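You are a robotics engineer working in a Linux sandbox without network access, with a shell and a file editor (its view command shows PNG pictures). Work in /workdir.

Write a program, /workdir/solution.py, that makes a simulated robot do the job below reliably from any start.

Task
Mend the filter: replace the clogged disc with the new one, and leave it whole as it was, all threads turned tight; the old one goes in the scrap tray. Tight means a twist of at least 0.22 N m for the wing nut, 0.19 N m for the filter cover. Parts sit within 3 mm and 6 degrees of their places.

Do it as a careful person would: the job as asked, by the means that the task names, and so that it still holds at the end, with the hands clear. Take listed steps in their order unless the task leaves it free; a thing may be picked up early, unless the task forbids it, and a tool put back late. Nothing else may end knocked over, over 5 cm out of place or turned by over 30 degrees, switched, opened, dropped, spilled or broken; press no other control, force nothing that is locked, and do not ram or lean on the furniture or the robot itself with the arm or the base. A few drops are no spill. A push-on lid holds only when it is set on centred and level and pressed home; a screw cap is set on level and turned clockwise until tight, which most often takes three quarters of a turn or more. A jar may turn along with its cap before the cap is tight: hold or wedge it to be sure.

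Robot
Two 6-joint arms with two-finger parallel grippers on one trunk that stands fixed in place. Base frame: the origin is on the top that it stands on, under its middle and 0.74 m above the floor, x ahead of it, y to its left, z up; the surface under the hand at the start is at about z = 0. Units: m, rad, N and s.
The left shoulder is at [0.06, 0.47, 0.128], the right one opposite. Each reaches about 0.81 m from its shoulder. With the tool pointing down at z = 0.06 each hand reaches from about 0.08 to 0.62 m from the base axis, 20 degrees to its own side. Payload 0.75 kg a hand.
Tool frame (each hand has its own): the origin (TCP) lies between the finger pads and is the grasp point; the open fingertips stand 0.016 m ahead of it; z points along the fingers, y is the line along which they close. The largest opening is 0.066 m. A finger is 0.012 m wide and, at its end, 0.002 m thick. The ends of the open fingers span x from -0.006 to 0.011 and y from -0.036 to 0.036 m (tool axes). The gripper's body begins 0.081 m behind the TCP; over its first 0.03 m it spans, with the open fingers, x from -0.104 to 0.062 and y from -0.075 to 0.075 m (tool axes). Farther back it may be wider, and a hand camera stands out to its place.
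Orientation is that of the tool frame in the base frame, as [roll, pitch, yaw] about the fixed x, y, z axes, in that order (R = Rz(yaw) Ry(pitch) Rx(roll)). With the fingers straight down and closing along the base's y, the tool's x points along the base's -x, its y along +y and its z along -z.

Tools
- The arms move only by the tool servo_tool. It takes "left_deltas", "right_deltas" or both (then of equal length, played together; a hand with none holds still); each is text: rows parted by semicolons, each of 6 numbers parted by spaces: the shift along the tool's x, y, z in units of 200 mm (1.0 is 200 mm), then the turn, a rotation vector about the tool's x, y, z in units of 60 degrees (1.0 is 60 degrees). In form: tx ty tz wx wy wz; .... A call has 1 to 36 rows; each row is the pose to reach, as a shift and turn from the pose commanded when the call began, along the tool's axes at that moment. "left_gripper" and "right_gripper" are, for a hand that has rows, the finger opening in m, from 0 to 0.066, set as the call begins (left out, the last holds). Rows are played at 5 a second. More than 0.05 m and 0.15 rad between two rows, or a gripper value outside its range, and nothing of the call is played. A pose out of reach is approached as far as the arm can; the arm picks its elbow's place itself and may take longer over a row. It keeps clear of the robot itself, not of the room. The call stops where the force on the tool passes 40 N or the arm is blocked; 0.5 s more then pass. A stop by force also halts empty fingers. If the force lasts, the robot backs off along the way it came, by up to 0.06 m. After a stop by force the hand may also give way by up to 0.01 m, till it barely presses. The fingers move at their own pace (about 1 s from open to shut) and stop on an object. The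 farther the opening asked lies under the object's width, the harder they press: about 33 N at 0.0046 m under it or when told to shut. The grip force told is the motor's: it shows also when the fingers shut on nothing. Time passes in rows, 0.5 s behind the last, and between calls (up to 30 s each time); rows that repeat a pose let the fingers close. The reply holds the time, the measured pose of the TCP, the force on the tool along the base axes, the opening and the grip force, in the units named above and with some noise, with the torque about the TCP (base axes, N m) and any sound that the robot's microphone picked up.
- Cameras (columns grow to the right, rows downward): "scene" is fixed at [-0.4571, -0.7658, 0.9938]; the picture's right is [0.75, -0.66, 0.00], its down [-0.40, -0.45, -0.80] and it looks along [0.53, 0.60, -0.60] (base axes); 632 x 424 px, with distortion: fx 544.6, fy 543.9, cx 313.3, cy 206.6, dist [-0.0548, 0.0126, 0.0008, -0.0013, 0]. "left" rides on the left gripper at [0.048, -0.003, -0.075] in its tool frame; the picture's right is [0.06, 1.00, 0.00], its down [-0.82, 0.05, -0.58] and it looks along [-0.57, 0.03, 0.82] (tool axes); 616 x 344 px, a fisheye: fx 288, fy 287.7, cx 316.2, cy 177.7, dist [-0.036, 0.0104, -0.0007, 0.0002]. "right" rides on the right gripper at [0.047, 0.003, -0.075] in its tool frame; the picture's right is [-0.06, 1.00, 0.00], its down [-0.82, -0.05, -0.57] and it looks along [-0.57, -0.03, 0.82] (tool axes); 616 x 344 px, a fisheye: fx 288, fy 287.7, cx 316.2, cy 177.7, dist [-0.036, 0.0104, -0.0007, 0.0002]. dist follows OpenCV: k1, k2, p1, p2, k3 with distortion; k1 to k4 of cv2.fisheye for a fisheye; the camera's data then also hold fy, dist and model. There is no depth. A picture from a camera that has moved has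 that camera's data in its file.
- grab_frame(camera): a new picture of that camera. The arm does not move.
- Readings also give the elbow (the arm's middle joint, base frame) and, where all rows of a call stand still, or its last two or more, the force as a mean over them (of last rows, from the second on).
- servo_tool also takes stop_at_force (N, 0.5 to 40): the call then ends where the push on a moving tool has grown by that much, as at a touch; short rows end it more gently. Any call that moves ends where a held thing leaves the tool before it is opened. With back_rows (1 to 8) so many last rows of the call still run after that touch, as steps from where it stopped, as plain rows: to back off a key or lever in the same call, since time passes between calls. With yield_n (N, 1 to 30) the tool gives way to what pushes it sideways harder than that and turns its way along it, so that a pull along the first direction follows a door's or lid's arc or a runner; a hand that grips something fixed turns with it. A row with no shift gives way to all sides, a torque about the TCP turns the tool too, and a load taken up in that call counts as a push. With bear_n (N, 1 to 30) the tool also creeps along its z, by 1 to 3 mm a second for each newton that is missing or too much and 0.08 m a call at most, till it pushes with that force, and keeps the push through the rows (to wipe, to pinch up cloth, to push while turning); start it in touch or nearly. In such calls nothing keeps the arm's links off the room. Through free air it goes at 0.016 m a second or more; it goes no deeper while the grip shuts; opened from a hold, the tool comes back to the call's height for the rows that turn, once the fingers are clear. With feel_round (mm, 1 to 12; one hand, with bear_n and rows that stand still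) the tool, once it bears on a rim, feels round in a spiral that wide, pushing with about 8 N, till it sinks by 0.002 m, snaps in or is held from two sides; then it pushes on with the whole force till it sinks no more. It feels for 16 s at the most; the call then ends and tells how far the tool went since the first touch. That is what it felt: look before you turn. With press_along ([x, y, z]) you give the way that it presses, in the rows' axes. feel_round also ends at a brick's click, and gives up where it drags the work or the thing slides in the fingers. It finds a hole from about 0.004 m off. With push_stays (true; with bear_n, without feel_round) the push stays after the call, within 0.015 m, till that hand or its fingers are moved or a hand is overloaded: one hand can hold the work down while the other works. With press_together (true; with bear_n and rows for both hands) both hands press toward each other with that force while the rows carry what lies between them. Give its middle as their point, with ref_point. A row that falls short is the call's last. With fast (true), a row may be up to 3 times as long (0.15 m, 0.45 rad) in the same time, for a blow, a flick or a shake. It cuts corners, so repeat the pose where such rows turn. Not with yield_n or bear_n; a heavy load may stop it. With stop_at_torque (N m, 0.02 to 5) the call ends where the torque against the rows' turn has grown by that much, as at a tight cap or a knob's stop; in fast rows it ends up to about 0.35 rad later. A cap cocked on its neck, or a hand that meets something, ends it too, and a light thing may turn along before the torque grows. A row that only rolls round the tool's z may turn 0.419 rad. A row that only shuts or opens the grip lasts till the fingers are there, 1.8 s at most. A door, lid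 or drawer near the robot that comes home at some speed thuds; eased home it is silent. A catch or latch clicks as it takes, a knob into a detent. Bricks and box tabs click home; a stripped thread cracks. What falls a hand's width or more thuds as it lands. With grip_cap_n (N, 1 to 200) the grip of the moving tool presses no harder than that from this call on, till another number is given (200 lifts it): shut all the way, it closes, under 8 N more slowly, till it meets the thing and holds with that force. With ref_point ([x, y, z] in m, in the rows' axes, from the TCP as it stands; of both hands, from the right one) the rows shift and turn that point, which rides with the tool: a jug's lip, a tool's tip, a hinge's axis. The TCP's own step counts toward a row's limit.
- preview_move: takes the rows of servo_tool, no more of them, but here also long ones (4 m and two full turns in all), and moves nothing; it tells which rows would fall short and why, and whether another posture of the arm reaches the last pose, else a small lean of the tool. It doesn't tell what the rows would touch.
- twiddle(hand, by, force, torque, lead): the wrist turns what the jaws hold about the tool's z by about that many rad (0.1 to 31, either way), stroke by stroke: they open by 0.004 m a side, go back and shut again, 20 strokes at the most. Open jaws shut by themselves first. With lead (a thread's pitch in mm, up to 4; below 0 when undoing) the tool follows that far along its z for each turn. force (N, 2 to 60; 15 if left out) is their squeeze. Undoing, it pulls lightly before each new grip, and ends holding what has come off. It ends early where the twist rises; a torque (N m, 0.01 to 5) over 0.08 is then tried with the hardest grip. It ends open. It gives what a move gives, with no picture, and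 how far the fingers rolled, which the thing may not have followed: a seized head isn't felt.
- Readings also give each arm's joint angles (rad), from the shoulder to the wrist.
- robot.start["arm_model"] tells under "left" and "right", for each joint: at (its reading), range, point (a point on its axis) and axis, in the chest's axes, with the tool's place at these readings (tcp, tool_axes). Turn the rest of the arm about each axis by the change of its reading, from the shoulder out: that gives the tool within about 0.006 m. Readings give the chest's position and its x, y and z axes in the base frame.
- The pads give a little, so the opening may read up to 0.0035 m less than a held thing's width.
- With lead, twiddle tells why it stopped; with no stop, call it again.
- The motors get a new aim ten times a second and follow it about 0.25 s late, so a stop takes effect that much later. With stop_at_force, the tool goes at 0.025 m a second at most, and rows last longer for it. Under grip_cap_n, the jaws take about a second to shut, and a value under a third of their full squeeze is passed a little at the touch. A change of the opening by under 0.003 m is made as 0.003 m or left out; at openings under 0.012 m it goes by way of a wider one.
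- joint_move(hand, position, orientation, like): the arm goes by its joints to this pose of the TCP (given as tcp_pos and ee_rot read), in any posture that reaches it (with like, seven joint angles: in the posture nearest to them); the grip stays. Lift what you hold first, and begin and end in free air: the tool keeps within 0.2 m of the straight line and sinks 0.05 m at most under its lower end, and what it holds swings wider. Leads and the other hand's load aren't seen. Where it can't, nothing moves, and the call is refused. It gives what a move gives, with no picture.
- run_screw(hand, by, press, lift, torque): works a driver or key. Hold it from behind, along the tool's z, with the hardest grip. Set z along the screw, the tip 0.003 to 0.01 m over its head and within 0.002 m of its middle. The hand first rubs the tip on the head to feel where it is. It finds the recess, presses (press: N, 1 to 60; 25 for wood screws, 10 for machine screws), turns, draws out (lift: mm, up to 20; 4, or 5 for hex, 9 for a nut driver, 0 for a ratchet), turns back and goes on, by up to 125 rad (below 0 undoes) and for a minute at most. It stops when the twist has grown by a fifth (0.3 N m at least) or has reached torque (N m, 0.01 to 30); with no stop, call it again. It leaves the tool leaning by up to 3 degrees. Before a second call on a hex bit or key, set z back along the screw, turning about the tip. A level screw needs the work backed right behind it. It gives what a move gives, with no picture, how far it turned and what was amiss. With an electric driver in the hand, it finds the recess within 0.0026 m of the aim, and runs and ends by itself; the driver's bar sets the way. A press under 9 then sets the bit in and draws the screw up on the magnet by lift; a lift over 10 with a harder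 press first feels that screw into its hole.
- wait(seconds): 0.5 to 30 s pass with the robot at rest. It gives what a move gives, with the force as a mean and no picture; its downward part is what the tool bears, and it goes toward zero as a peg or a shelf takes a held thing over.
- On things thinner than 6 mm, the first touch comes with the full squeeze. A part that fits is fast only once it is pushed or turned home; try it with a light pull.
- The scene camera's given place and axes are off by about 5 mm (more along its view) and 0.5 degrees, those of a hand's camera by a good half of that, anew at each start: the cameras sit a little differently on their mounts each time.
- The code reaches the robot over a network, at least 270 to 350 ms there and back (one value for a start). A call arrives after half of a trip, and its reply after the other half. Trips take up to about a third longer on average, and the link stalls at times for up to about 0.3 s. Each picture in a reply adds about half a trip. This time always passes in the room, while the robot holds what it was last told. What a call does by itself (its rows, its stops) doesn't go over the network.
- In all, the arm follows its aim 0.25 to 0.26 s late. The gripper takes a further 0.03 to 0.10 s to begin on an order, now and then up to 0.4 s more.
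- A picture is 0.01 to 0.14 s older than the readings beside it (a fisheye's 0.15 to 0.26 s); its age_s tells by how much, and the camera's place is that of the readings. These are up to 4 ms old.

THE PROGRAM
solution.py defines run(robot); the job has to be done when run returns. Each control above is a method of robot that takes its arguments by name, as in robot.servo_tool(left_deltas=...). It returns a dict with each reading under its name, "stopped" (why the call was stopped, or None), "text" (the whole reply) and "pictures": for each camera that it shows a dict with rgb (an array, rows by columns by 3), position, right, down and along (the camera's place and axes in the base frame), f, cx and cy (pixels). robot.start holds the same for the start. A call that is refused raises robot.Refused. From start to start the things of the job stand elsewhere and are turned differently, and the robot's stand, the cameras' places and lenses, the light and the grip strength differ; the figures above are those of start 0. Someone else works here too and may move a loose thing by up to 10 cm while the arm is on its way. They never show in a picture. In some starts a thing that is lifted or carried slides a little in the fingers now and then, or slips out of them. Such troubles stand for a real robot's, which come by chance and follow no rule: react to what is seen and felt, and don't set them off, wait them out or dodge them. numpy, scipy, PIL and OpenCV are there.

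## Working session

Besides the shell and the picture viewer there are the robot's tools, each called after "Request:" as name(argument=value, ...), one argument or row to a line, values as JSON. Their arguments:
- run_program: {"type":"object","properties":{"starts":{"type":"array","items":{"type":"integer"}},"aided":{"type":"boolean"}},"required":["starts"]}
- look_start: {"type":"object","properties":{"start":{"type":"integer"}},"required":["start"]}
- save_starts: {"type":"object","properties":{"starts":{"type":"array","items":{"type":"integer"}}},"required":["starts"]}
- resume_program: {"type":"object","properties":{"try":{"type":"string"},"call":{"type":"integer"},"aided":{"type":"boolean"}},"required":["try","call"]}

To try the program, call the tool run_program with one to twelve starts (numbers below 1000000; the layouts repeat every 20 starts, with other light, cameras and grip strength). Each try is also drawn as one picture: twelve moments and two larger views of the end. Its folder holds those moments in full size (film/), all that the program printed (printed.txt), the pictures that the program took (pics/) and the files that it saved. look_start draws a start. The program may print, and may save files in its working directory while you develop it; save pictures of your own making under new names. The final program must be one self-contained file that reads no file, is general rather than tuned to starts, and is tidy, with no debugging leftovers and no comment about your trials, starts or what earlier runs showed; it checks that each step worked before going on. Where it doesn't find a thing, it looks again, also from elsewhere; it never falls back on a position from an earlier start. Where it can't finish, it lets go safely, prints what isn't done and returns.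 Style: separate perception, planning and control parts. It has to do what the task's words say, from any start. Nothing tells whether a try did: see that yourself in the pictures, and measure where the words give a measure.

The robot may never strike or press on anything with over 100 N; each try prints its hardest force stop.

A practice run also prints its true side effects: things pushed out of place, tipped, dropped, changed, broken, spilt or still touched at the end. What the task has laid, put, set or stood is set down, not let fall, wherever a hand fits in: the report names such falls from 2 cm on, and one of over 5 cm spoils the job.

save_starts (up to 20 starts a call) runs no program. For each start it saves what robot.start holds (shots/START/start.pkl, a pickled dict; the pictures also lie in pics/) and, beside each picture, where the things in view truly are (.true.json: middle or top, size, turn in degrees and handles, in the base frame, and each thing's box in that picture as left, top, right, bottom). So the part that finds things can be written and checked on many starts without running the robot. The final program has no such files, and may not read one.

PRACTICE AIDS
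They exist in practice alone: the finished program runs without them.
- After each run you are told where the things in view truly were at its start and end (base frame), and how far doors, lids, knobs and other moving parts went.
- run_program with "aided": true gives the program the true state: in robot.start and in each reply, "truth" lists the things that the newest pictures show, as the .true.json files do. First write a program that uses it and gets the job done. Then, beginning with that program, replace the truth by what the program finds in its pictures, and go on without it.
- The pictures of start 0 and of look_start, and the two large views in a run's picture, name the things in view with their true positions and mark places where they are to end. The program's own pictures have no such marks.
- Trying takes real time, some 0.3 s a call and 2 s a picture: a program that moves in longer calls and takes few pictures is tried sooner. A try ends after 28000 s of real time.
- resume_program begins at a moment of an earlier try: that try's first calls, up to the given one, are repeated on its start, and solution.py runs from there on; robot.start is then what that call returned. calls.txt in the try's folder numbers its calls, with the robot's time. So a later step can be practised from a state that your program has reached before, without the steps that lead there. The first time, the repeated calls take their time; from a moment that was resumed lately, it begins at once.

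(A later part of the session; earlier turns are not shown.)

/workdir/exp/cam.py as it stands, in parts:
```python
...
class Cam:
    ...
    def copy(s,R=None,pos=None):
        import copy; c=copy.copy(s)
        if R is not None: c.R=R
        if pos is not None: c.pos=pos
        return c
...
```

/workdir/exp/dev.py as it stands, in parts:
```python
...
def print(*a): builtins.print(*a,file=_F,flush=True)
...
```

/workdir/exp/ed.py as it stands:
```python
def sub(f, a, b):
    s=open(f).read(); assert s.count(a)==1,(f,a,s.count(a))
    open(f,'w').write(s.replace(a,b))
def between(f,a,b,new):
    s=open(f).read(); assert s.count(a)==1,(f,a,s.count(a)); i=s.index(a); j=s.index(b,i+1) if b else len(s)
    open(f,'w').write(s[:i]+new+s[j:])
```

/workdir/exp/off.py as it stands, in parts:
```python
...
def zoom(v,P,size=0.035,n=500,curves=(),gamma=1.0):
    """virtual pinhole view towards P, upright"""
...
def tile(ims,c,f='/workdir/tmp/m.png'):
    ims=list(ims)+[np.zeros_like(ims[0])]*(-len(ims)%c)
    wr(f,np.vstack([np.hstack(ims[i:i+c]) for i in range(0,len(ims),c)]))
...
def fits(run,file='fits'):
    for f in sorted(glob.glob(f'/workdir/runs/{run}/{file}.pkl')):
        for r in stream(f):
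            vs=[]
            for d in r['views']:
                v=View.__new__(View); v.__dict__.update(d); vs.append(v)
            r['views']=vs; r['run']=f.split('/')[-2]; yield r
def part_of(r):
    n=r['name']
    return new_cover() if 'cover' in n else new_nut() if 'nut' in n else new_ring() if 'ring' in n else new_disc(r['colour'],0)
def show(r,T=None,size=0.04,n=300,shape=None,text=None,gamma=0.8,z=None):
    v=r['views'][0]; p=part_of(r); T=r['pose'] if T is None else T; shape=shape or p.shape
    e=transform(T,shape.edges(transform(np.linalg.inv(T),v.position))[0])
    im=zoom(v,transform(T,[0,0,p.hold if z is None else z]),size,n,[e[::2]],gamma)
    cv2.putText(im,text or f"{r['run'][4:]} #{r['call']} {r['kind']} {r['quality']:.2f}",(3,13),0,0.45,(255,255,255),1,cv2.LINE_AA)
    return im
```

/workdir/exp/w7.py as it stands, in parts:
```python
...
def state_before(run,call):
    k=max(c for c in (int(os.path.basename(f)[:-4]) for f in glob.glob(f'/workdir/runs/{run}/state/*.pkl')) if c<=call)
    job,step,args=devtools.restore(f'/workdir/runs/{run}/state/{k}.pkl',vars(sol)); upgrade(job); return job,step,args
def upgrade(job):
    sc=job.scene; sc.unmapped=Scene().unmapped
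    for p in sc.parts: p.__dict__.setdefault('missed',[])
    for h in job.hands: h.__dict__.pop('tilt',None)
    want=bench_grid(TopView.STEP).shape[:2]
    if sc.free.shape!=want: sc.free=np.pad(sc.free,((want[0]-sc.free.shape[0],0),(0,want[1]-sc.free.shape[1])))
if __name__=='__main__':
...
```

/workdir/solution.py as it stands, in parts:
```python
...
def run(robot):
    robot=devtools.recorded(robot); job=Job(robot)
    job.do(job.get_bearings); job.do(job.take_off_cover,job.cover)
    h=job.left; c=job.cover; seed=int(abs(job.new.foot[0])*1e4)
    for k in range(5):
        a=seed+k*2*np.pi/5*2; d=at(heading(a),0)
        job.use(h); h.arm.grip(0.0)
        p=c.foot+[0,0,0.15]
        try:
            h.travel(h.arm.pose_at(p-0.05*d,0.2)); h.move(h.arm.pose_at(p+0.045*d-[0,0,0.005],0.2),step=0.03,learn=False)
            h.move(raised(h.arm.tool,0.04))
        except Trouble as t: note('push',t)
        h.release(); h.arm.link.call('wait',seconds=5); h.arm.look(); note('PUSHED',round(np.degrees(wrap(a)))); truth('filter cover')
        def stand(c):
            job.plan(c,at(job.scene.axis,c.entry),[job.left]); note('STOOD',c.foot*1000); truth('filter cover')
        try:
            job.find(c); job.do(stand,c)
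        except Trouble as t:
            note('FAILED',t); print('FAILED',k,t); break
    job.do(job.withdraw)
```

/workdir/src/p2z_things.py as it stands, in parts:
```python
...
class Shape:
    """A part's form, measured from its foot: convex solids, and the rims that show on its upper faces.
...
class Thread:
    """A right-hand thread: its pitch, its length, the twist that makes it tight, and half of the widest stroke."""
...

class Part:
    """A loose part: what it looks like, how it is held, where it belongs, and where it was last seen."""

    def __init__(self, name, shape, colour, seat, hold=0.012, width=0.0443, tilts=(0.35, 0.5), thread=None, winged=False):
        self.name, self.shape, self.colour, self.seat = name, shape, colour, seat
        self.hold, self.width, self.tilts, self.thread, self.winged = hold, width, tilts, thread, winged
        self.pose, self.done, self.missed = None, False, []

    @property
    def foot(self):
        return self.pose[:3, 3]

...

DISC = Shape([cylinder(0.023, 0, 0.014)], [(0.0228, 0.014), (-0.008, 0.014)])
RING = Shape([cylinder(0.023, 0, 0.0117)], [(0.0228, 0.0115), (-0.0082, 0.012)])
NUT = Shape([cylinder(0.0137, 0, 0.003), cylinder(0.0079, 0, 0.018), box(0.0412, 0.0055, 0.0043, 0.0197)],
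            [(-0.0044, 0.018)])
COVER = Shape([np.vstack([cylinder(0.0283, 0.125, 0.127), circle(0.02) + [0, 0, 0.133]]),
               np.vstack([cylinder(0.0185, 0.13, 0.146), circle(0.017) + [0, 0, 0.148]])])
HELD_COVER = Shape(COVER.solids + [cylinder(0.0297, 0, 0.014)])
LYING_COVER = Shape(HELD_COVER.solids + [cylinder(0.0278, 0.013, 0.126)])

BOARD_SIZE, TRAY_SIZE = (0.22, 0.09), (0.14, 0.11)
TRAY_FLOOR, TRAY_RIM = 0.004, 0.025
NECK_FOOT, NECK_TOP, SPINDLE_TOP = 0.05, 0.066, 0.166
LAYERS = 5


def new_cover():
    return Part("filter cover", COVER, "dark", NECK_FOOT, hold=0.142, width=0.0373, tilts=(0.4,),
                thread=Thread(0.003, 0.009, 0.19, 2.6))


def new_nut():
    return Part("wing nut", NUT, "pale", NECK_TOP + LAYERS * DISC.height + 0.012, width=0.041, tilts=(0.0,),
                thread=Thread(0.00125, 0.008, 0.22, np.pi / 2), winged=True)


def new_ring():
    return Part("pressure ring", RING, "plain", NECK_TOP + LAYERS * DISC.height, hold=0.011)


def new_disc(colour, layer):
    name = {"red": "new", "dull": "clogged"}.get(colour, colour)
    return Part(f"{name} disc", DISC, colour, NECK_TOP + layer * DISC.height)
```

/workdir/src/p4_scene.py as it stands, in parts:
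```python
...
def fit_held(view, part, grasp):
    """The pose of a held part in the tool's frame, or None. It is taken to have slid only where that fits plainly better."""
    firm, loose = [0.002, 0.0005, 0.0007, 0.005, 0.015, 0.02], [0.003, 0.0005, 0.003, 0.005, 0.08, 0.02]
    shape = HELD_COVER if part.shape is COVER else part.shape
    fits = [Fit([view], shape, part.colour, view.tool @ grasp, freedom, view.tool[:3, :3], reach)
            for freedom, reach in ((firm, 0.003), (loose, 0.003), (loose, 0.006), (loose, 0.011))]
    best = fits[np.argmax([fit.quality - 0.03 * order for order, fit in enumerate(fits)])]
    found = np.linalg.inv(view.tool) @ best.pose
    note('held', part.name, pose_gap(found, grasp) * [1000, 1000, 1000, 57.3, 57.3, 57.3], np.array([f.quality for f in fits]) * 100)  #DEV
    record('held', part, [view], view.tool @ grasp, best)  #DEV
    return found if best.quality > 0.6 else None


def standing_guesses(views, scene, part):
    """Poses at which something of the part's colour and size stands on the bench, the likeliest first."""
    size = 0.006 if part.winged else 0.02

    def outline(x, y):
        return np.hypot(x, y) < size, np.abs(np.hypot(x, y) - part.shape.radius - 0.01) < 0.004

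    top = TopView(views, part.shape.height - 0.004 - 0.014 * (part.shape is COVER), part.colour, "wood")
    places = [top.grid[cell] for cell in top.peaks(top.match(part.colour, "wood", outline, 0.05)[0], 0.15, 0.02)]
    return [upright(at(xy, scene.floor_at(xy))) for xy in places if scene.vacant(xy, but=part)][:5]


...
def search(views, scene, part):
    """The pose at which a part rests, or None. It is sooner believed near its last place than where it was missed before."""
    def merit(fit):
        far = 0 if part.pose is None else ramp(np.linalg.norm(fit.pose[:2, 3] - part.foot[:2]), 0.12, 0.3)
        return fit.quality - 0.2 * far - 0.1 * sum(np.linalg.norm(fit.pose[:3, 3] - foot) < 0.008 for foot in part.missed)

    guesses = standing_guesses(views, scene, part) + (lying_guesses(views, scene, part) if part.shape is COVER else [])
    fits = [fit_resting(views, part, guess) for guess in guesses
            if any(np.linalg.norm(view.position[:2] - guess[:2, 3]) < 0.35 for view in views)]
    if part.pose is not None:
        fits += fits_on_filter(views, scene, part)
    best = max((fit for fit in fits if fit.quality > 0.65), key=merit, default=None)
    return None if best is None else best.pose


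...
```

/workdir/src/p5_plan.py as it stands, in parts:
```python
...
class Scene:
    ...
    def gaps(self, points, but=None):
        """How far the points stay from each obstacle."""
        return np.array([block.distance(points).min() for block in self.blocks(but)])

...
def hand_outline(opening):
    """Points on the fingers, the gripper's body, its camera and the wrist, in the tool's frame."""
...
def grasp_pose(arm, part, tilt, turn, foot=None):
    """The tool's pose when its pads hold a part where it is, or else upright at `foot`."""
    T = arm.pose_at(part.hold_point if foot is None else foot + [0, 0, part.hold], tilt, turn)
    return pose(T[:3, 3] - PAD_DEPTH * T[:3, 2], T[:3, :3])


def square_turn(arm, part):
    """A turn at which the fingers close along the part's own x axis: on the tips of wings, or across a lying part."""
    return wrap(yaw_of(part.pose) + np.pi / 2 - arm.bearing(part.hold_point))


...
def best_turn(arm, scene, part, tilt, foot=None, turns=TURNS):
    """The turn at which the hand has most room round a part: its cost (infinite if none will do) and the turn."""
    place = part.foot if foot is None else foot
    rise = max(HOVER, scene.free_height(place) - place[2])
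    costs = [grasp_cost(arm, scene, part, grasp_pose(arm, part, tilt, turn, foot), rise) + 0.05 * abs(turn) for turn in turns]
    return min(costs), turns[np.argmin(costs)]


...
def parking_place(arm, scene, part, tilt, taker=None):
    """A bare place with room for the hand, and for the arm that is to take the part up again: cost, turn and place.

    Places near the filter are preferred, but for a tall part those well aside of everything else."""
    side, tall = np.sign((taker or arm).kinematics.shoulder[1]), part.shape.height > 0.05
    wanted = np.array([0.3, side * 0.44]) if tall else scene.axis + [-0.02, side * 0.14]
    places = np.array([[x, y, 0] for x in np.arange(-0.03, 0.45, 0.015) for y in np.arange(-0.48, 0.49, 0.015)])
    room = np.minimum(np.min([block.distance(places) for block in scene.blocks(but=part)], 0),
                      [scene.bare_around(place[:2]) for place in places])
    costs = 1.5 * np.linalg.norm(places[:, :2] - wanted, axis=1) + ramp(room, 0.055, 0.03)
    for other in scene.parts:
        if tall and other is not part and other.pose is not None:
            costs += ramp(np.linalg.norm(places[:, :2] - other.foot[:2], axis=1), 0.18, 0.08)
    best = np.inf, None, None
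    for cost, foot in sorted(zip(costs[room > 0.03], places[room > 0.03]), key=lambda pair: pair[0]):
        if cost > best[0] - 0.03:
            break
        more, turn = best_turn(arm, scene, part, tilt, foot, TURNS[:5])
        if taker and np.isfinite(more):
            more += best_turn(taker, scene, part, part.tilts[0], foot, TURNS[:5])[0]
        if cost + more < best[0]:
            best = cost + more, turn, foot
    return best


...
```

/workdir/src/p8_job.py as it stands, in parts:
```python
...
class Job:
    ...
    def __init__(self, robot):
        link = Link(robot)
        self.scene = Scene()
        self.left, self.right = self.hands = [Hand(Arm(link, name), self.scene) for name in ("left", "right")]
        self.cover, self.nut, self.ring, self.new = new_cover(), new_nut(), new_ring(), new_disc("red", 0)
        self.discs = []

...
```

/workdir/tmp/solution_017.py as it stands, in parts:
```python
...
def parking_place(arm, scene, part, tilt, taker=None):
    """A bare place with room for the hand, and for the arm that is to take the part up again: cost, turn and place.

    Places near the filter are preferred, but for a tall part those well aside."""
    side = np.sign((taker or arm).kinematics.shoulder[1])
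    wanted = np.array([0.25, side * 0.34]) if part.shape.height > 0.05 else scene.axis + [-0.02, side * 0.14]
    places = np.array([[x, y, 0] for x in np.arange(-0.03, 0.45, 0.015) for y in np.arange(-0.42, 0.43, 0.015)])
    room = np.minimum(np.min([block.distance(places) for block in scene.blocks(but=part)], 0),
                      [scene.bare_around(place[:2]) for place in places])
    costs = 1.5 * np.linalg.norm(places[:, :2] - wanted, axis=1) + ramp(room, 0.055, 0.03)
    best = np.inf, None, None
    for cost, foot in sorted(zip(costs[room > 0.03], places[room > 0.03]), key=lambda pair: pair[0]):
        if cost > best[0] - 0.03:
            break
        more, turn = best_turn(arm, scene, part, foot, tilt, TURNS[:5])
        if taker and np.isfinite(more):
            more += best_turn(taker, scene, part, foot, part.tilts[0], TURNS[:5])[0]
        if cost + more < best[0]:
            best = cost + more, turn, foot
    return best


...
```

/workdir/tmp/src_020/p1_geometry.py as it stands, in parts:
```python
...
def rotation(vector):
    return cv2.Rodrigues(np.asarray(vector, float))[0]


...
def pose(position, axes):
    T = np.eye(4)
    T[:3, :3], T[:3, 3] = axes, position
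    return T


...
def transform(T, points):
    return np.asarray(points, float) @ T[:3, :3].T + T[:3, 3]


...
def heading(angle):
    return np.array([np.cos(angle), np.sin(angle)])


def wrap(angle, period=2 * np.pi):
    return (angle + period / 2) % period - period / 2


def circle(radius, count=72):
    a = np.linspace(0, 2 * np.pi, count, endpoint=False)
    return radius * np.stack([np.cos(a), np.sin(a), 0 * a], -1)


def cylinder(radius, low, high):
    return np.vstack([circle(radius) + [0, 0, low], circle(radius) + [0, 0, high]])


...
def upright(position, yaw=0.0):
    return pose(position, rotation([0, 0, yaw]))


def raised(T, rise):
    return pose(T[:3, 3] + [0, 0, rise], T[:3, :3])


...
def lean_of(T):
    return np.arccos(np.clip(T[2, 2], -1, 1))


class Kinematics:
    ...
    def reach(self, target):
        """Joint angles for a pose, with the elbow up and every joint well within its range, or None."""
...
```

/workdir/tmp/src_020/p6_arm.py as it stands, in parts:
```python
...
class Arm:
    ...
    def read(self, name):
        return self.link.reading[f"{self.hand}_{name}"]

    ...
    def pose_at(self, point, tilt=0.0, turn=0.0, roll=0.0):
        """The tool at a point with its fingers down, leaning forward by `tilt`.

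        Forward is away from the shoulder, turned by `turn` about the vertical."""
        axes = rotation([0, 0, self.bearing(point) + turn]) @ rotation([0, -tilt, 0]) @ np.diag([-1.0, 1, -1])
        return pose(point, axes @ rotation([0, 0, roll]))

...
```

```bash
cd /workdir; for s in 48 37 46 23; do echo == $s; grep -E "PUSHED|TRUTH|STOOD|TROUBLE|FAILED|^plan|^held|^seized|^lower|^push" runs/021_start$s/trace.txt | sed 's/filter cover//; s/np.float64//g' | cut -c1-120 | tail -n +9 | uniq | head -42; done
```

```text
== 48
TRUTH [('', [0.277, 0.358, 0.03], 167.0, 91)]
plan  inf
plan  0.34 left [-40.1 -65.8  50. ]
seized  0.0376 [-0.1  1.3  0.9 -0.1  0.1  0. ]
TROUBLE the  slipped out of the fingers
plan  inf
plan  0.34 left [-40.1 -61.1  50. ]
seized  0.0378 [-0.9  1.  -0.1 -0.1 -0.1  0.3]
held  [ 0.2 -0.3  0.5  0.  -0.4 -0.3] [50.7 52.1 41.5 44. ]
lower [300.  435.   -1.5] [1.  0.9 2.6]
plan  0.28 left [22.9  0.   0. ]
STOOD [297.6 435.2   0. ]
TRUTH [('', [0.29, 0.433, 0.074], -86.0, 0)]
PUSHED 37
TRUTH [('', [0.353, 0.49, 0.03], -52.0, 91)]
plan  inf
plan  0.58 left [-14.3  27.2  50. ]
seized  0.0372 [ 1.  -0.3 -1.6 -0.3 -0.1 -0.6]
held  [ 1.7  0.   0.2  0.   0.1 -0.2] [69.2 69.9 73.4 74. ]
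lower [330.  435.   -1.5] [ 0.5 -0.6  1.1]
TROUBLE the  is not where it should be
plan  0.28 left [22.9  0.   0. ]
STOOD [333.7 441.9  -1. ]
TRUTH [('', [0.327, 0.438, 0.074], -94.0, 0)]
PUSHED -179
TRUTH [('', [0.269, 0.217, 0.03], -82.0, 91)]
plan  inf
plan  0.39 left [ -40.1 -113.3   50. ]
seized  0.0374 [ 0.6  0.7 -1.3  0.1 -0.2  0.6]
held  [-1.1  0.   1.3  0.  -1.5 -0.3] [53.1 51.2 45.8 38. ]
lower [300.  435.   -1.5] [0.4 3.3 2.6]
plan  0.28 left [22.9  0.   0. ]
STOOD [297.7 435.9   0. ]
TRUTH [('', [0.291, 0.433, 0.074], 62.0, 0)]
PUSHED -35
TRUTH [('', [0.359, 0.372, 0.03], 51.0, 91)]
plan  inf
TROUBLE the  is out of reach
plan  inf
TROUBLE the  is out of reach
plan  inf
TROUBLE the  is out of reach
== 37
TRUTH [('', [0.305, 0.507, 0.03], -6.0, 91)]
plan  inf
plan  0.73 left [ 0.  63.5 50. ]
seized  0.0371 [ 0.2  0.9 -2.   0.1  0.1  0.6]
held  [ 1.5  0.4  0.1  0.  -0.4 -0.1] [72.4 73.7 73.7 71.7]
lower [330.  435.   -1.5] [-0.4 -0.7  0.5]
TROUBLE the  is not where it should be
plan  0.0 left [22.9  0.   0. ]
STOOD [328.5 434.4  -0.5]
TRUTH [('', [0.33, 0.433, 0.074], 27.0, 0)]
PUSHED -131
TRUTH [('', [0.261, 0.385, 0.03], 137.0, 91)]
plan  inf
plan  1.22 left [-40.1 -96.7  50. ]
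seized  0.0378 [-0.5 -0.4  1.2 -0.   0.1 -0.2]
held  [-0.2 -0.7  0.2  0.  -0.2 -0.6] [75.8 75.1 75.1 75.1]
lower [300.  435.   -1.5] [3.  1.3 1.1]
plan  0.0 left [22.9  0.   0. ]
STOOD [301.2 433.    0. ]
TRUTH [('', [0.304, 0.433, 0.074], -132.0, 0)]
PUSHED 13
TRUTH [('', [0.388, 0.452, 0.03], -80.0, 91)]
plan  inf
plan  0.3 left [-40.1  10.1  50. ]
seized  0.0382 [-0.2  0.7 -1.8  0.1  0.1 -0.1]
held  [-0.  -1.5  0.1  0.  -0.  -1. ] [75.8 75.8 75.8 75.8]
lower [300.  435.   -1.5] [ 1.3 -1.3  1.4]
plan  0.0 left [22.9  0.   0. ]
STOOD [299.4 430.9   0. ]
TRUTH [('', [0.302, 0.43, 0.074], -112.0, 0)]
PUSHED 157
TRUTH [('', [0.316, 0.693, 0.03], 79.0, 91)]
FAILED the  is not to be seen
== 46
TRUTH [('', [0.227, 0.389, 0.03], 119.0, 91)]
plan  inf
TROUBLE the  is out of reach
plan  inf
TROUBLE the  is out of reach
plan  inf
TROUBLE the  is out of reach
plan  inf
TROUBLE the  is out of reach
plan  inf
TROUBLE the  is out of reach
plan  inf
TROUBLE the  is out of reach
plan  inf
TROUBLE the  is out of reach
plan  inf
TROUBLE the  is out of reach
FAILED too many troubles in one step
== 23
TRUTH [('', [0.415, 0.612, 0.029], 35.0, 90)]
FAILED the  is not to be seen
```

```bash
cd /workdir/exp; cat > w8.py <<'EOF'
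from w7 import *
rng=np.random.default_rng(0)
from collections import Counter
C=Counter()
job,_,_=state_before('020_start48',540); arm=job.left.arm
print(arm.kinematics.limits.T)
for tau in (1.57,1.3,1.0,-0.87,-1.07,-1.3,-1.57):
  for z in (0.1,0.142):
    print(tau,z,[int(np.degrees(t).round()) for t in ANY_TURN if arm.reach(arm.pose_at([0.3,0.435,z],tau,t)) is not None and arm.reach(arm.pose_at([0.3,0.435,z+0.04],tau,t)) is not None])
for run in ('020_start48','020_start46','020_start37','020_start44','020_start41'):
    job,_,_=state_before(run,150); sc=job.scene; c=job.cover; home=c.foot.copy(); sc.unmapped=[]
    for k in range(60):
        a=rng.uniform(0,2*np.pi); mid=home[:2]+0.095*heading(a)+rng.normal(0,0.03)*heading(a+np.pi/2)
        c.pose=upright(at(mid,0.029),a-np.pi/2+rng.normal(0,0.2))@pose([0,-0.074,0],rotation([-np.pi/2,0,0]))
        if sc.gaps(transform(c.pose,[[0,0,z] for z in (0.02,0.07,0.13)]),but=c).min()<0.012: continue
        C['n']+=1; ok={}
        for hold in (0.142,0.1,0.06):
            c.hold=hold; t=square_turn(arm,c)
            ok[hold,1]=any(np.isfinite(best_turn(arm,sc,c,tilt,turns=[t])[0]) for tilt in (0,-0.25,-0.5,-0.7))
            ok[hold,2]=any(np.isfinite(best_turn(arm,sc,c,tilt,turns=[wrap(t+np.pi)])[0]) for tilt in (0,0.35,0.55,0.7))
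            C[hold,'single']+=ok[hold,1]; C[hold,'both']+=ok[hold,1] or ok[hold,2]
        C['any single']+=any(v for k,v in ok.items() if k[1]==1); C['any']+=any(ok.values())
print(C)
EOF
python3 w8.py
```

```text
[[-3.05 -1.82  0.03 -3.05 -1.83 -3.05]
 [ 3.05  1.22  3.11  3.05  2.2   3.05]]
1.57 0.1 [-120, -105, -90, -75, -60, 60, 75, 90, 105, 120]
1.57 0.142 [-105, -90, -75, -60, -45, -30, 30, 45, 60, 75, 90, 105]
1.3 0.1 [-135, -120, -105, -90, -75, -60, -45, -30, 30, 45, 60, 75, 90, 105, 120, 135]
1.3 0.142 [-120, -105, -90, -75, -60, -45, -30, -15, 15, 30, 45, 60, 75, 90, 105, 120]
1.0 0.1 [-150, -135, -120, -105, -90, -75, -60, -45, -30, -15, 0, 15, 30, 45, 60, 75, 90, 105, 120, 135, 150]
1.0 0.142 [-150, -135, -120, -105, -90, -75, -60, -45, -30, -15, 0, 15, 30, 45, 60, 75, 90, 105, 120, 135, 150]
-0.87 0.1 [-165, -150, -135, -120, -105, -90, -75, -60, -45, -30, -15, 0, 15, 30, 45, 60, 75, 90, 105, 120, 135, 150, 165]
-0.87 0.142 [-165, -150, -135, -120, -105, -90, -75, -60, -45, -30, -15, 0, 15, 30, 45, 60, 75, 90, 105, 120, 135, 150, 165]
-1.07 0.1 [-165, -150, -135, -120, -105, -90, -75, -60, -45, -30, -15, 0, 15, 30, 45, 60, 75, 90, 105, 120, 135, 150, 165]
-1.07 0.142 [-165, -150, -135, -120, -105, -90, -75, -60, -45, -30, 30, 45, 60, 75, 90, 105, 120, 135, 150, 165]
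-1.3 0.1 [-150, -135, -120, -105, -90, -75, -60, -45, 45, 60, 75, 90, 105, 120, 135, 150]
-1.3 0.142 [-165, -150, -135, -120, -105, -90, -75, -60, 60, 75, 90, 105, 120, 135, 150, 165]
-1.57 0.1 [-150, -135, -120, -105, -90, -75, -60, 60, 75, 90, 105, 120, 135, 150]
-1.57 0.142 [-150, -135, -120, -105, -90, -75, 75, 90, 105, 120, 135, 150]
Counter({'n': 239, 'any': 208, (0.06, 'both'): 204, 'any single': 199, (0.06, 'single'): 195, (0.1, 'both'): 193, (0.1, 'single'): 190, (0.142, 'both'): 183, (0.142, 'single'): 173})
```

```bash
cd /workdir/exp; ./edit <<'EOF'
from ed import *
import re
between('p2z_things.py','class Part:',None,'''DISC = Shape([cylinder(0.023, 0, 0.014)], [(0.0228, 0.014), (-0.008, 0.014)])
RING = Shape([cylinder(0.023, 0, 0.0117)], [(0.0228, 0.0115), (-0.0082, 0.012)])
NUT = Shape([cylinder(0.0137, 0, 0.003), cylinder(0.0079, 0, 0.018), box(0.0412, 0.0055, 0.0043, 0.0197)],
            [(-0.0044, 0.018)])
COVER = Shape([np.vstack([cylinder(0.0283, 0.125, 0.127), circle(0.02) + [0, 0, 0.133]]),
               np.vstack([cylinder(0.0185, 0.13, 0.146), circle(0.017) + [0, 0, 0.148]])])
HELD_COVER = Shape(COVER.solids + [cylinder(0.0297, 0, 0.014)])
LYING_COVER = Shape(HELD_COVER.solids + [cylinder(0.0278, 0.013, 0.126)])

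BOARD_SIZE, TRAY_SIZE = (0.22, 0.09), (0.14, 0.11)
TRAY_FLOOR, TRAY_RIM = 0.004, 0.025
NECK_FOOT, NECK_TOP, SPINDLE_TOP = 0.05, 0.066, 0.166
LAYERS = 5


class Part:
    """A loose part: what it looks like, how it is held, where it belongs, and where it was last seen.

    `seat` is the height of its foot in the whole filter. The pads hold it `hold` above its foot, `width` apart,
    with the hand leaning forward by one of its `tilts`."""

    name = shape = colour = seat = thread = None
    hold, width, tilts = 0.012, 0.0443, (0.35, 0.5)
    winged = tall = False

    def __init__(self):
        self.pose, self.done, self.missed = None, False, []

    @property
    def foot(self):
        return self.pose[:3, 3]

    @property
    def hold_point(self):
        return transform(self.pose, [0, 0, self.hold])

    @property
    def lying(self):
        return lean_of(self.pose) > 1

    @property
    def entry(self):
        """The height at which the part comes to rest on the filter before it is turned."""
        return self.seat + (self.thread.length if self.thread else 0)

    @property
    def perched(self):
        """Whether the part has caught on something above that height."""
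        return self.foot[2] > self.entry + 0.003


class Disc(Part):
    shape = DISC

    def __init__(self, colour, layer):
        super().__init__()
        self.name = {"red": "new", "dull": "clogged"}.get(colour, colour) + " disc"
        self.colour, self.seat = colour, NECK_TOP + layer * DISC.height


class Ring(Part):
    name, shape, colour = "pressure ring", RING, "plain"
    seat, hold = NECK_TOP + LAYERS * DISC.height, 0.011


class WingNut(Part):
    name, shape, colour, winged = "wing nut", NUT, "pale", True
    seat, thread = Ring.seat + 0.012, Thread(0.00125, 0.008, 0.22, np.pi / 2)
    width, tilts = 0.041, (0.0,)


class Cover(Part):
    """It is held by its knob, or round its body if it has fallen over."""

    name, shape, colour, tall = "filter cover", COVER, "dark", True
    seat, thread, tilts = NECK_FOOT, Thread(0.003, 0.009, 0.19, 2.6), (0.4,)

    @property
    def hold(self):
        return 0.08 if self.lying else 0.142

    @property
    def width(self):
        return 0.055 if self.lying else 0.0373


''')
sub('p4_scene.py','HELD_COVER if part.shape is COVER else','HELD_COVER if part.tall else')
sub('p4_scene.py','0.014 * (part.shape is COVER)','0.014 * part.tall')
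sub('p4_scene.py','if part.shape is COVER else []','if part.tall else []')
sub('p5_plan.py','''    side, tall = np.sign((taker or arm).kinematics.shoulder[1]), part.shape.height > 0.05
    wanted = np.array([0.3, side * 0.44]) if tall else''','''    side = np.sign((taker or arm).kinematics.shoulder[1])
    wanted = np.array([0.3, side * 0.44]) if part.tall else''')
sub('p5_plan.py','if tall and other','if part.tall and other')
sub('p5_plan.py','best_turn(arm, scene, part, tilt, foot, TURNS[:5])','best_turn(arm, scene, part, tilt, foot, TURNS if part.lying else TURNS[:5])')
sub('p8_job.py','new_cover(), new_nut(), new_ring(), new_disc("red", 0)','Cover(), WingNut(), Ring(), Disc("red", 0)')
s=open('p8_job.py').read().replace('new_disc(','Disc('); open('p8_job.py','w').write(s)
EOF
python3 - <<'EOF'
s=open('off.py').read().replace("new_cover() if","Cover() if").replace("new_nut()","WingNut()").replace("new_ring()","Ring()").replace("new_disc(","Disc("); open('off.py','w').write(s)
s=open('w7.py').read().replace("    for p in sc.parts: p.__dict__.setdefault('missed',[])\n","""    for p in sc.parts:
        p.__dict__.setdefault('missed',[])
        if type(p) is Part: p.__class__=type(part_of(dict(name=p.name,colour=p.colour))); [p.__dict__.pop(k) for k in ('hold','width')]
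"""); open('w7.py','w').write(s)
EOF
sed -i 's/range(5):/range(4):/; s/a=seed+k\*2\*np.pi\/5\*2/a=job.left.arm.bearing(c.foot)+[1.5,-1.5,-2.2,2.4,0.6,-0.7][(k+seed)%6]/; s/p+0.045\*d/p+0.03*d/' /workdir/solution.py; cat /workdir/solution.py | sed -n 6,12p
```

```text
    h=job.left; c=job.cover; seed=int(abs(job.new.foot[0])*1e4)
    for k in range(4):
        a=job.left.arm.bearing(c.foot)+[1.5,-1.5,-2.2,2.4,0.6,-0.7][(k+seed)%6]; d=at(heading(a),0)
        job.use(h); h.arm.grip(0.0)
        p=c.foot+[0,0,0.15]
        try:
            h.travel(h.arm.pose_at(p-0.05*d,0.2)); h.move(h.arm.pose_at(p+0.03*d-[0,0,0.005],0.2),step=0.03,learn=False)
```

Request:
run_program(
  starts=[46,23,40,45],
  aided=true,
)

```text
start 46: the program ran to its end; ended at 1721 s after 700 calls; force stops 1, the hardest at 45 N; side effects: none; picture: runs/022_start46/film.png
truly, at the start (base frame, m): disc middle [0.129, -0.241, 0.007], turned 97.0 degrees; yellow disc middle [0.29, 0.0, 0.087], turned -90.0 degrees; blue disc middle [0.29, 0.0, 0.101], turned -90.0 degrees; yellow disc middle [0.29, 0.0, 0.115], turned -90.0 degrees; blue disc middle [0.29, 0.0, 0.129], turned -90.0 degrees; pressure ring middle [0.29, 0.0, 0.142], turned -90.0 degrees; wing nut middle [0.29, 0.0, 0.158], turned -90.0 degrees; filter cover middle [0.29, 0.0, 0.124], turned -90.0 degrees; clogged disc middle [0.29, 0.0, 0.073], turned -90.0 degrees; scrap tray top [0.36, -0.27, 0.004], turned -90.0 degrees; scrap tray middle [0.36, -0.27, 0.013], turned -90.0 degrees; thumb nut middle [0.245, 0.65, 0.009], turned -90.0 degrees; drilled log middle [0.325, 0.695, 0.036], turned -90.0 degrees; drilled log middle [0.405, 0.695, 0.036], turned -90.0 degrees; thumb nut middle [0.245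, 0.71, 0.009], turned -90.0 degrees; leaflet middle [0.568, -0.103, 0.133], turned -97.0 degrees
truly, at the end (base frame, m): 
Trouble: no way to get there.
Trouble: no way to get there.
Trouble: no way to get there.
Trouble: the filter cover is not where it should be.
Trouble: the filter cover is not where it should be.
Trouble: a move stopped in row 4 (left hand): the force on the tool passed its limit at 45 N (the readings are from after the stop); the commanded pose is now the measured one.
Trouble: the filter cover is not to be seen.
Trouble: the filter cover is not to be seen.
Trouble: the filter cover is not to be seen.
Trouble: the filter cover is not to be seen.
Trouble: the filter cover is not to be seen.
FAILED 3 too many troubles in one step

start 23: the program ran to its end; ended at 572 s after 236 calls; force stops 0; side effects: none; picture: runs/022_start23/film.png
truly, at the start (base frame, m): disc middle [0.216, -0.162, 0.007], turned 117.0 degrees; yellow disc middle [0.29, 0.0, 0.087], turned -90.0 degrees; blue disc middle [0.29, 0.0, 0.101], turned -90.0 degrees; yellow disc middle [0.29, 0.0, 0.115], turned -90.0 degrees; blue disc middle [0.29, 0.0, 0.129], turned -90.0 degrees; pressure ring middle [0.29, 0.0, 0.142], turned -90.0 degrees; wing nut middle [0.29, 0.0, 0.158], turned -90.0 degrees; filter cover middle [0.29, 0.0, 0.124], turned -90.0 degrees; clogged disc middle [0.29, 0.0, 0.073], turned -90.0 degrees; scrap tray top [0.36, -0.27, 0.004], turned -90.0 degrees; scrap tray middle [0.36, -0.27, 0.013], turned -90.0 degrees; thumb nut middle [0.245, 0.65, 0.009], turned -90.0 degrees; drilled log middle [0.325, 0.695, 0.036], turned -90.0 degrees; drilled log middle [0.405, 0.695, 0.036], turned -90.0 degrees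; thumb nut middle [0.245, 0.71, 0.009], turned -90.0 degrees; leaflet middle [0.589, -0.104, 0.133], turned -99.0 degrees
truly, at the end (base frame, m): disc middle [0.216, -0.162, 0.007], turned 117.0 degrees; yellow disc middle [0.29, 0.0, 0.087], turned -90.0 degrees; blue disc middle [0.29, 0.0, 0.101], turned -90.0 degrees; yellow disc middle [0.29, 0.0, 0.115], turned -90.0 degrees; blue disc middle [0.29, 0.0, 0.129], turned -90.0 degrees; pressure ring middle [0.29, 0.0, 0.142], turned -90.0 degrees; wing nut middle [0.29, 0.0, 0.158], turned -90.0 degrees; filter cover middle [0.3, 0.436, 0.074], turned 20.0 degrees; clogged disc middle [0.29, 0.0, 0.073], turned -90.0 degrees; scrap tray top [0.36, -0.27, 0.004], turned -90.0 degrees; scrap tray middle [0.36, -0.27, 0.013], turned -90.0 degrees; thumb nut middle [0.245, 0.65, 0.009], turned -90.0 degrees

start 40: the program ran to its end; ended at 514 s after 211 calls; force stops 0; side effects: none; picture: runs/022_start40/film.png
truly, at the start (base frame, m): disc middle [0.1, -0.039, 0.007], turned 150.0 degrees; yellow disc middle [0.29, 0.0, 0.087], turned -90.0 degrees; blue disc middle [0.29, 0.0, 0.101], turned -90.0 degrees; yellow disc middle [0.29, 0.0, 0.115], turned -90.0 degrees; blue disc middle [0.29, 0.0, 0.129], turned -90.0 degrees; pressure ring middle [0.29, 0.0, 0.142], turned -90.0 degrees; wing nut middle [0.29, 0.0, 0.158], turned -90.0 degrees; filter cover middle [0.29, 0.0, 0.124], turned -90.0 degrees; clogged disc middle [0.29, 0.0, 0.073], turned -90.0 degrees; scrap tray top [0.316, -0.2, 0.004], turned -78.0 degrees; scrap tray middle [0.316, -0.2, 0.013], turned -78.0 degrees; leaflet middle [0.561, -0.08, 0.133], turned -95.0 degrees
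truly, at the end (base frame, m): disc middle [0.1, -0.039, 0.007], turned 150.0 degrees; yellow disc middle [0.29, 0.0, 0.087], turned -90.0 degrees; blue disc middle [0.29, 0.0, 0.101], turned -90.0 degrees; yellow disc middle [0.29, 0.0, 0.115], turned -90.0 degrees; blue disc middle [0.29, 0.0, 0.129], turned -90.0 degrees; pressure ring middle [0.29, 0.0, 0.142], turned -90.0 degrees; wing nut middle [0.29, 0.0, 0.158], turned -90.0 degrees; filter cover middle [0.254, 0.507, 0.03], turned 41.0 degrees; clogged disc middle [0.29, 0.0, 0.073], turned -90.0 degrees; scrap tray top [0.316, -0.2, 0.004], turned -78.0 degrees; scrap tray middle [0.316, -0.2, 0.013], turned -78.0 degrees; thumb nut middle [0.245, 0.65, 0.009], turned -90.0 degrees
Trouble: the filter cover is out of reach.
Trouble: the filter cover is out of reach.
Trouble: the filter cover is out of reach.
Trouble: the filter cover is out of reach.
Trouble: the filter cover is out of reach.
Trouble: the filter cover is out of reach.
Trouble: the filter cover is out of reach.
Trouble: the filter cover is out of reach.
FAILED 0 too many troubles in one step

start 45: the program ran to its end; ended at 506 s after 203 calls; force stops 0; side effects: none; picture: runs/022_start45/film.png
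truly, at the start (base frame, m): disc middle [0.331, -0.064, 0.007], turned 113.0 degrees; yellow disc middle [0.24, 0.0, 0.087], turned -90.0 degrees; blue disc middle [0.24, 0.0, 0.101], turned -90.0 degrees; yellow disc middle [0.24, 0.0, 0.115], turned -90.0 degrees; blue disc middle [0.24, 0.0, 0.129], turned -90.0 degrees; pressure ring middle [0.24, 0.0, 0.142], turned -90.0 degrees; wing nut middle [0.24, 0.0, 0.158], turned -90.0 degrees; filter cover middle [0.24, 0.0, 0.124], turned -90.0 degrees; clogged disc middle [0.24, 0.0, 0.073], turned -90.0 degrees; scrap tray top [0.214, -0.192, 0.004], turned 9.0 degrees; scrap tray middle [0.214, -0.192, 0.013], turned 9.0 degrees; leaflet middle [0.478, -0.108, 0.133], turned -91.0 degrees
truly, at the end (base frame, m): disc middle [0.331, -0.064, 0.007], turned 113.0 degrees; yellow disc middle [0.24, 0.0, 0.087], turned -90.0 degrees; blue disc middle [0.24, 0.0, 0.101], turned -90.0 degrees; yellow disc middle [0.24, 0.0, 0.115], turned -90.0 degrees; blue disc middle [0.24, 0.0, 0.129], turned -90.0 degrees; pressure ring middle [0.24, 0.0, 0.142], turned -90.0 degrees; wing nut middle [0.24, 0.0, 0.158], turned -90.0 degrees; filter cover middle [0.244, 0.509, 0.03], turned 34.0 degrees; clogged disc middle [0.24, 0.0, 0.073], turned -90.0 degrees; scrap tray top [0.214, -0.192, 0.004], turned 9.0 degrees; scrap tray middle [0.214, -0.192, 0.013], turned 9.0 degrees; leaflet middle [0.478, -0.108, 0.133], turned -91.0 degrees; thumb nut middle [0.195, 0.65, 0.009], turned -90.0 degrees
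Trouble: the filter cover is out of reach.
Trouble: the filter cover is out of reach.
Trouble: the filter cover is out of reach.
Trouble: the filter cover is out of reach.
Trouble: the filter cover is out of reach.
Trouble: the filter cover is out of reach.
Trouble: the filter cover is out of reach.
Trouble: the filter cover is out of reach.
FAILED 0 too many troubles in one step
```

```bash
cd /workdir; grep -E "PUSHED|TRUTH|STOOD|TROUBLE|FAILED|^plan|^held|^seized|^lower|^push" runs/022_start46/trace.txt | sed 's/filter cover//; s/np.float64//g' | cut -c1-130 | tail -n +7 | uniq | head -50; n=$(grep -n "passed its limit" runs/022_start46/trace.txt | head -1 | cut -d: -f1); sed -n "$((n-8)),$((n))p" runs/022_start46/trace.txt | cut -c1-170
```

```text
lower [300.  435.   -1.5] [ 3.  -1.4  2. ]
PUSHED 129
TRUTH [('', [0.271, 0.512, 0.03], 25.0, 91)]
plan  inf
plan  0.85 left [-14.3 102.   75. ]
seized  0.0571 [-0.2 -0.  -0.5  0.1  0.1  0.3]
held  [ 4.1 -0.2 -0.5  0.   0.5 -0.4] [84.5 82.7 82.  80.6]
lower [300.  435.   -1.5] [-0.9  0.9  1.4]
plan  1.03 left [22.9  0.   0. ]
STOOD [297.3 434.6   0. ]
TRUTH [('', [0.303, 0.434, 0.074], 3.0, 0)]
PUSHED 26
TRUTH [('', [0.478, 0.423, 0.03], -100.0, 91)]
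plan  inf
plan  0.46 left [-40.1 176.8  75. ]
seized  0.0559 [-1.5 -0.7 -1.9  0.5  1.1  1.5]
TROUBLE no way to get there
held  [ 3.3  1.2 -0.6 -0.   0.2  0.6] [88.6 88.6 89.2 89.3]
lower [300.  435.   -1.5] [ 5.7 -5.2  2.6]
plan  1.03 left [22.9  0.   0. ]
STOOD [307.2 427.9  -0.3]
TRUTH [('', [0.311, 0.425, 0.074], 172.0, 0)]
PUSHED -50
TRUTH [('', [0.362, 0.348, 0.03], -147.0, 91)]
plan  inf
plan  0.34 left [-40.1 -34.9  75. ]
seized  0.057 [-1.3  0.6 -2.4 -0.6 -0.9 -2.5]
held  [ 0.2  3.4 -0.1 -0.1 -0.1  2.5] [88.5 89.1 88.5 88.4]
lower [300.  435.   -1.5] [1.3 2.9 1.6]
plan  1.03 left [22.9  0.   0. ]
STOOD [301.8 432.8   0. ]
TRUTH [('', [0.306, 0.435, 0.075], -106.0, 2)]
PUSHED 77
TRUTH [('', [0.351, 0.463, 0.03], -97.0, 91)]
plan  inf
plan  0.31 left [-40.1  -7.1  75. ]
TROUBLE the  is not where it should be
plan  inf
plan  0.31 left [-40.1  -7.1  75. ]
TROUBLE the  is not where it should be
plan  inf
plan  0.68 left [-14.3 172.3  75. ]
seized  0.0553 [-0.1  0.3  0.1 -0.1 -0.4  0. ]
held  [  4.1  -0.2 -29.7  -0.   11.8  -0.2] [55.4 54.7 68.2 66.7]
TROUBLE a move stopped in row 4 (left hand): the force on the tool passed its limit at 45 N (the readings are from after the stop)
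held  [ -9.6  -0.1 -26.7  -0.   19.4  -0.2] [ 4.6  4.5 51.5 46.1]
lower [300.  435.   -1.5] [0.6 0.5 4.7]
TROUBLE the  is not to be seen
FAILED too many troubles in one step
  #291 servo l n=2  t=703.1 p=[330.  467.1  41.8] F=[-2.0, 1.8, 2.6] Mz=-0.01 w=0.066 q6=2.892
  #292 servo l n=1 {'left_gripper': 0.0} t=704.9 p=[330.  466.4  41.8] F=[-2.9, -0.2, 0.3] Mz=-0.03 w=0.0553 q6=2.889
seized filter cover 0.0553 [-0.1  0.3  0.1 -0.1 -0.4  0. ]
  #293 servo l n=2  t=706.2 p=[331.6 466.3  47.6] F=[3.0, -0.6, -6.6] Mz=0.01 w=0.0553 q6=2.889
  #294 servo l n=32  t=715.2 p=[279.3 425.9  93.5] F=[1.4, -1.7, 2.1] Mz=0.02 w=0.0553 q6=2.644
  #296 pic left
held filter cover [  4.1  -0.2 -29.7  -0.   11.8  -0.2] [55.4 54.7 68.2 66.7]
      truth filter cover [292. 432.  79.] yaw -131.0 tilt 176 fit-truth [ -9.9 -10.5  14.2]
  #297 servo l n=4  t=719.0 p=[291.1 444.1  80.5] F=[1.6, -1.4, -6.1] Mz=-0.03 w=0.0553 q6=2.782 stops so far: 1, the hardest at 45 N stopped in row 4 (left hand): the fo
```

View /workdir/runs/022_start40/film.png

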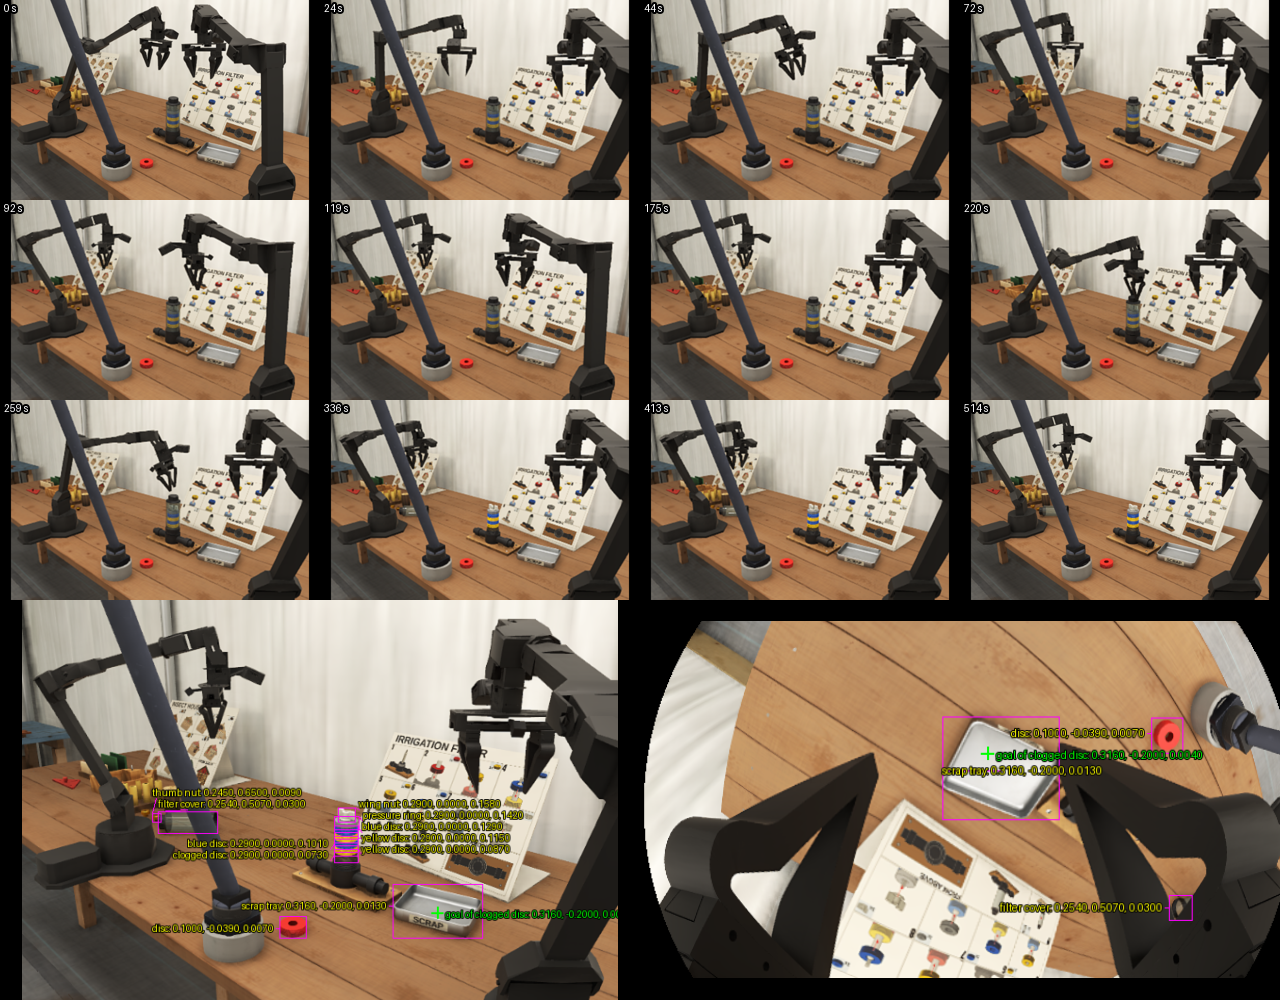

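```bash
cd /workdir/exp; cat > w9.py <<'EOF'
from w7 import *
ims=[]
R=[r for r in fits('020_start48','views') if r['tag']=='search'][0]
B=np.array([0.06,0.47,0])
for v in (R['views'][0],R['views'][2]):
    ims.append(zoom(v,B+[0.03,0,0.05],0.15,400,[B+circle(0.12),B+circle(0.105)+[0,0,0.02],B+circle(0.06)+[0,0,0.08],B+circle(0.06)+[0,0,0.14]],gamma=0.6))
F=[r for r in fits('022_start46') if r['kind']=='fit' and lean_of(r['guess'])>1]+[r for r in fits('021_*') if r['kind']=='fit' and lean_of(r['guess'])>1]
print([round(r['quality'],2) for r in F])
for r in F[:6]: ims.append(show(r,size=0.1,n=400,shape=LYING_COVER,z=0.08))
tile(ims,4)
for run in ('022_start40','022_start45'):
    r=[r for r in fits(run,'views') if r['tag']=='search'][0]; job,_,_=state_before(run,r['call']+1); sc=job.scene; c=job.cover; arm=job.left.arm
    for tilt in (0,-0.25,-0.5,-0.7):
        T=grasp_pose(arm,c,tilt,square_turn(arm,c)); g=sc.gaps(transform(T,hand_outline(OPEN)),but=c); print(run,tilt,c.hold_point,g.min(),g.argmin(),arm.reach(T),arm.reach(raised(T,0.04)) is not None)
EOF
python3 w9.py; grep -B6 -m1 "no way" ../runs/022_start46/trace.txt | cut -c1-150;  grep -A8 -m1 "no way" ../runs/022_start46/trace.txt | cut -c1-150
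```

```text
[np.float64(0.9), np.float64(0.6), np.float64(0.62), np.float64(0.37), np.float64(0.38), np.float64(0.75), np.float64(0.66), np.float64(0.74), np.float64(0.77), np.float64(0.73), np.float64(0.79), np.float64(0.61), np.float64(0.7)]
022_start40 0 [0.25 0.51 0.03] -0.014702026182132066 2 [-0.22 -0.32  2.59  0.02  0.86  2.17] True
022_start40 -0.25 [0.25 0.51 0.03] -0.022713145895085773 2 [-0.49 -0.37  2.66  0.36  0.81  1.68] True
022_start40 -0.5 [0.25 0.51 0.03] -0.02636555214139634 2 [-0.78 -0.32  2.7   0.68  0.88  1.17] True
022_start40 -0.7 [0.25 0.51 0.03] -0.026534329675106078 2 [-0.98 -0.2   2.72  0.85  0.99  0.83] True
022_start45 0 [0.25 0.51 0.03] -0.011515282494768311 2 [-0.24 -0.33  2.59  0.03  0.9   1.99] True
022_start45 -0.25 [0.25 0.51 0.03] -0.014539888377223004 2 [-0.51 -0.35  2.64  0.36  0.88  1.5 ] True
022_start45 -0.5 [0.25 0.51 0.03] -0.014594033508293455 2 [-0.78 -0.28  2.67  0.65  0.97  1.03] True
022_start45 -0.7 [0.25 0.51 0.03] -0.014592115882440582 2 [-0.96 -0.15  2.67  0.8   1.08  0.73] True
  #178 servo l n=2  t=427.1 p=[458.2 434.5  36.6] F=[-0.9, 1.9, 1.2] Mz=-0.13 w=0.066 q6=2.41
  #179 servo l n=2  t=428.4 p=[459.8 433.3  37.6] F=[-1.6, 0.7, 0.5] Mz=-0.14 w=0.066 q6=2.419
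  #180 servo l n=2  t=429.7 p=[460.4 432.9  38.3] F=[-2.3, -0.1, 1.3] Mz=-0.13 w=0.066 q6=2.402
  #181 servo l n=1 {'left_gripper': 0.0} t=431.4 p=[460.5 432.8  38.3] F=[-2.5, -0.8, -0.3] Mz=0.0 w=0.0559 q6=2.386
seized filter cover 0.0559 [-1.5 -0.7 -1.9  0.5  1.1  1.5]
  #182 servo l n=2  t=432.9 p=[460.1 432.   38.6] F=[1.0, -0.6, 2.1] Mz=0.19 w=0.0559 q6=2.379
TROUBLE no way to get there
TROUBLE no way to get there
  #183 servo l n=2  t=435.8 p=[459.4 431.2  38.4] F=[0.3, -0.3, 1.3] Mz=0.21 w=0.0559 q6=2.372
TROUBLE no way to get there
  #184 servo l n=2  t=437.9 p=[459.1 430.9  38.4] F=[1.4, -1.2, 1.3] Mz=0.24 w=0.0559 q6=2.368
TROUBLE no way to get there
  #185 servo l n=2  t=439.9 p=[458.3 430.   38.5] F=[0.9, 0.1, -0.2] Mz=0.17 w=0.0559 q6=2.367
  #186 servo l n=36  t=448.9 p=[308.6 426.2 189.8] F=[-2.4, 5.0, -4.0] Mz=-0.11 w=0.0559 q6=2.178
  #187 servo l n=4  t=450.6 p=[303.9 425.1 111.3] F=[0.5, -1.1, 2.5] Mz=0.19 w=0.0559 q6=2.395
  #189 pic left
```

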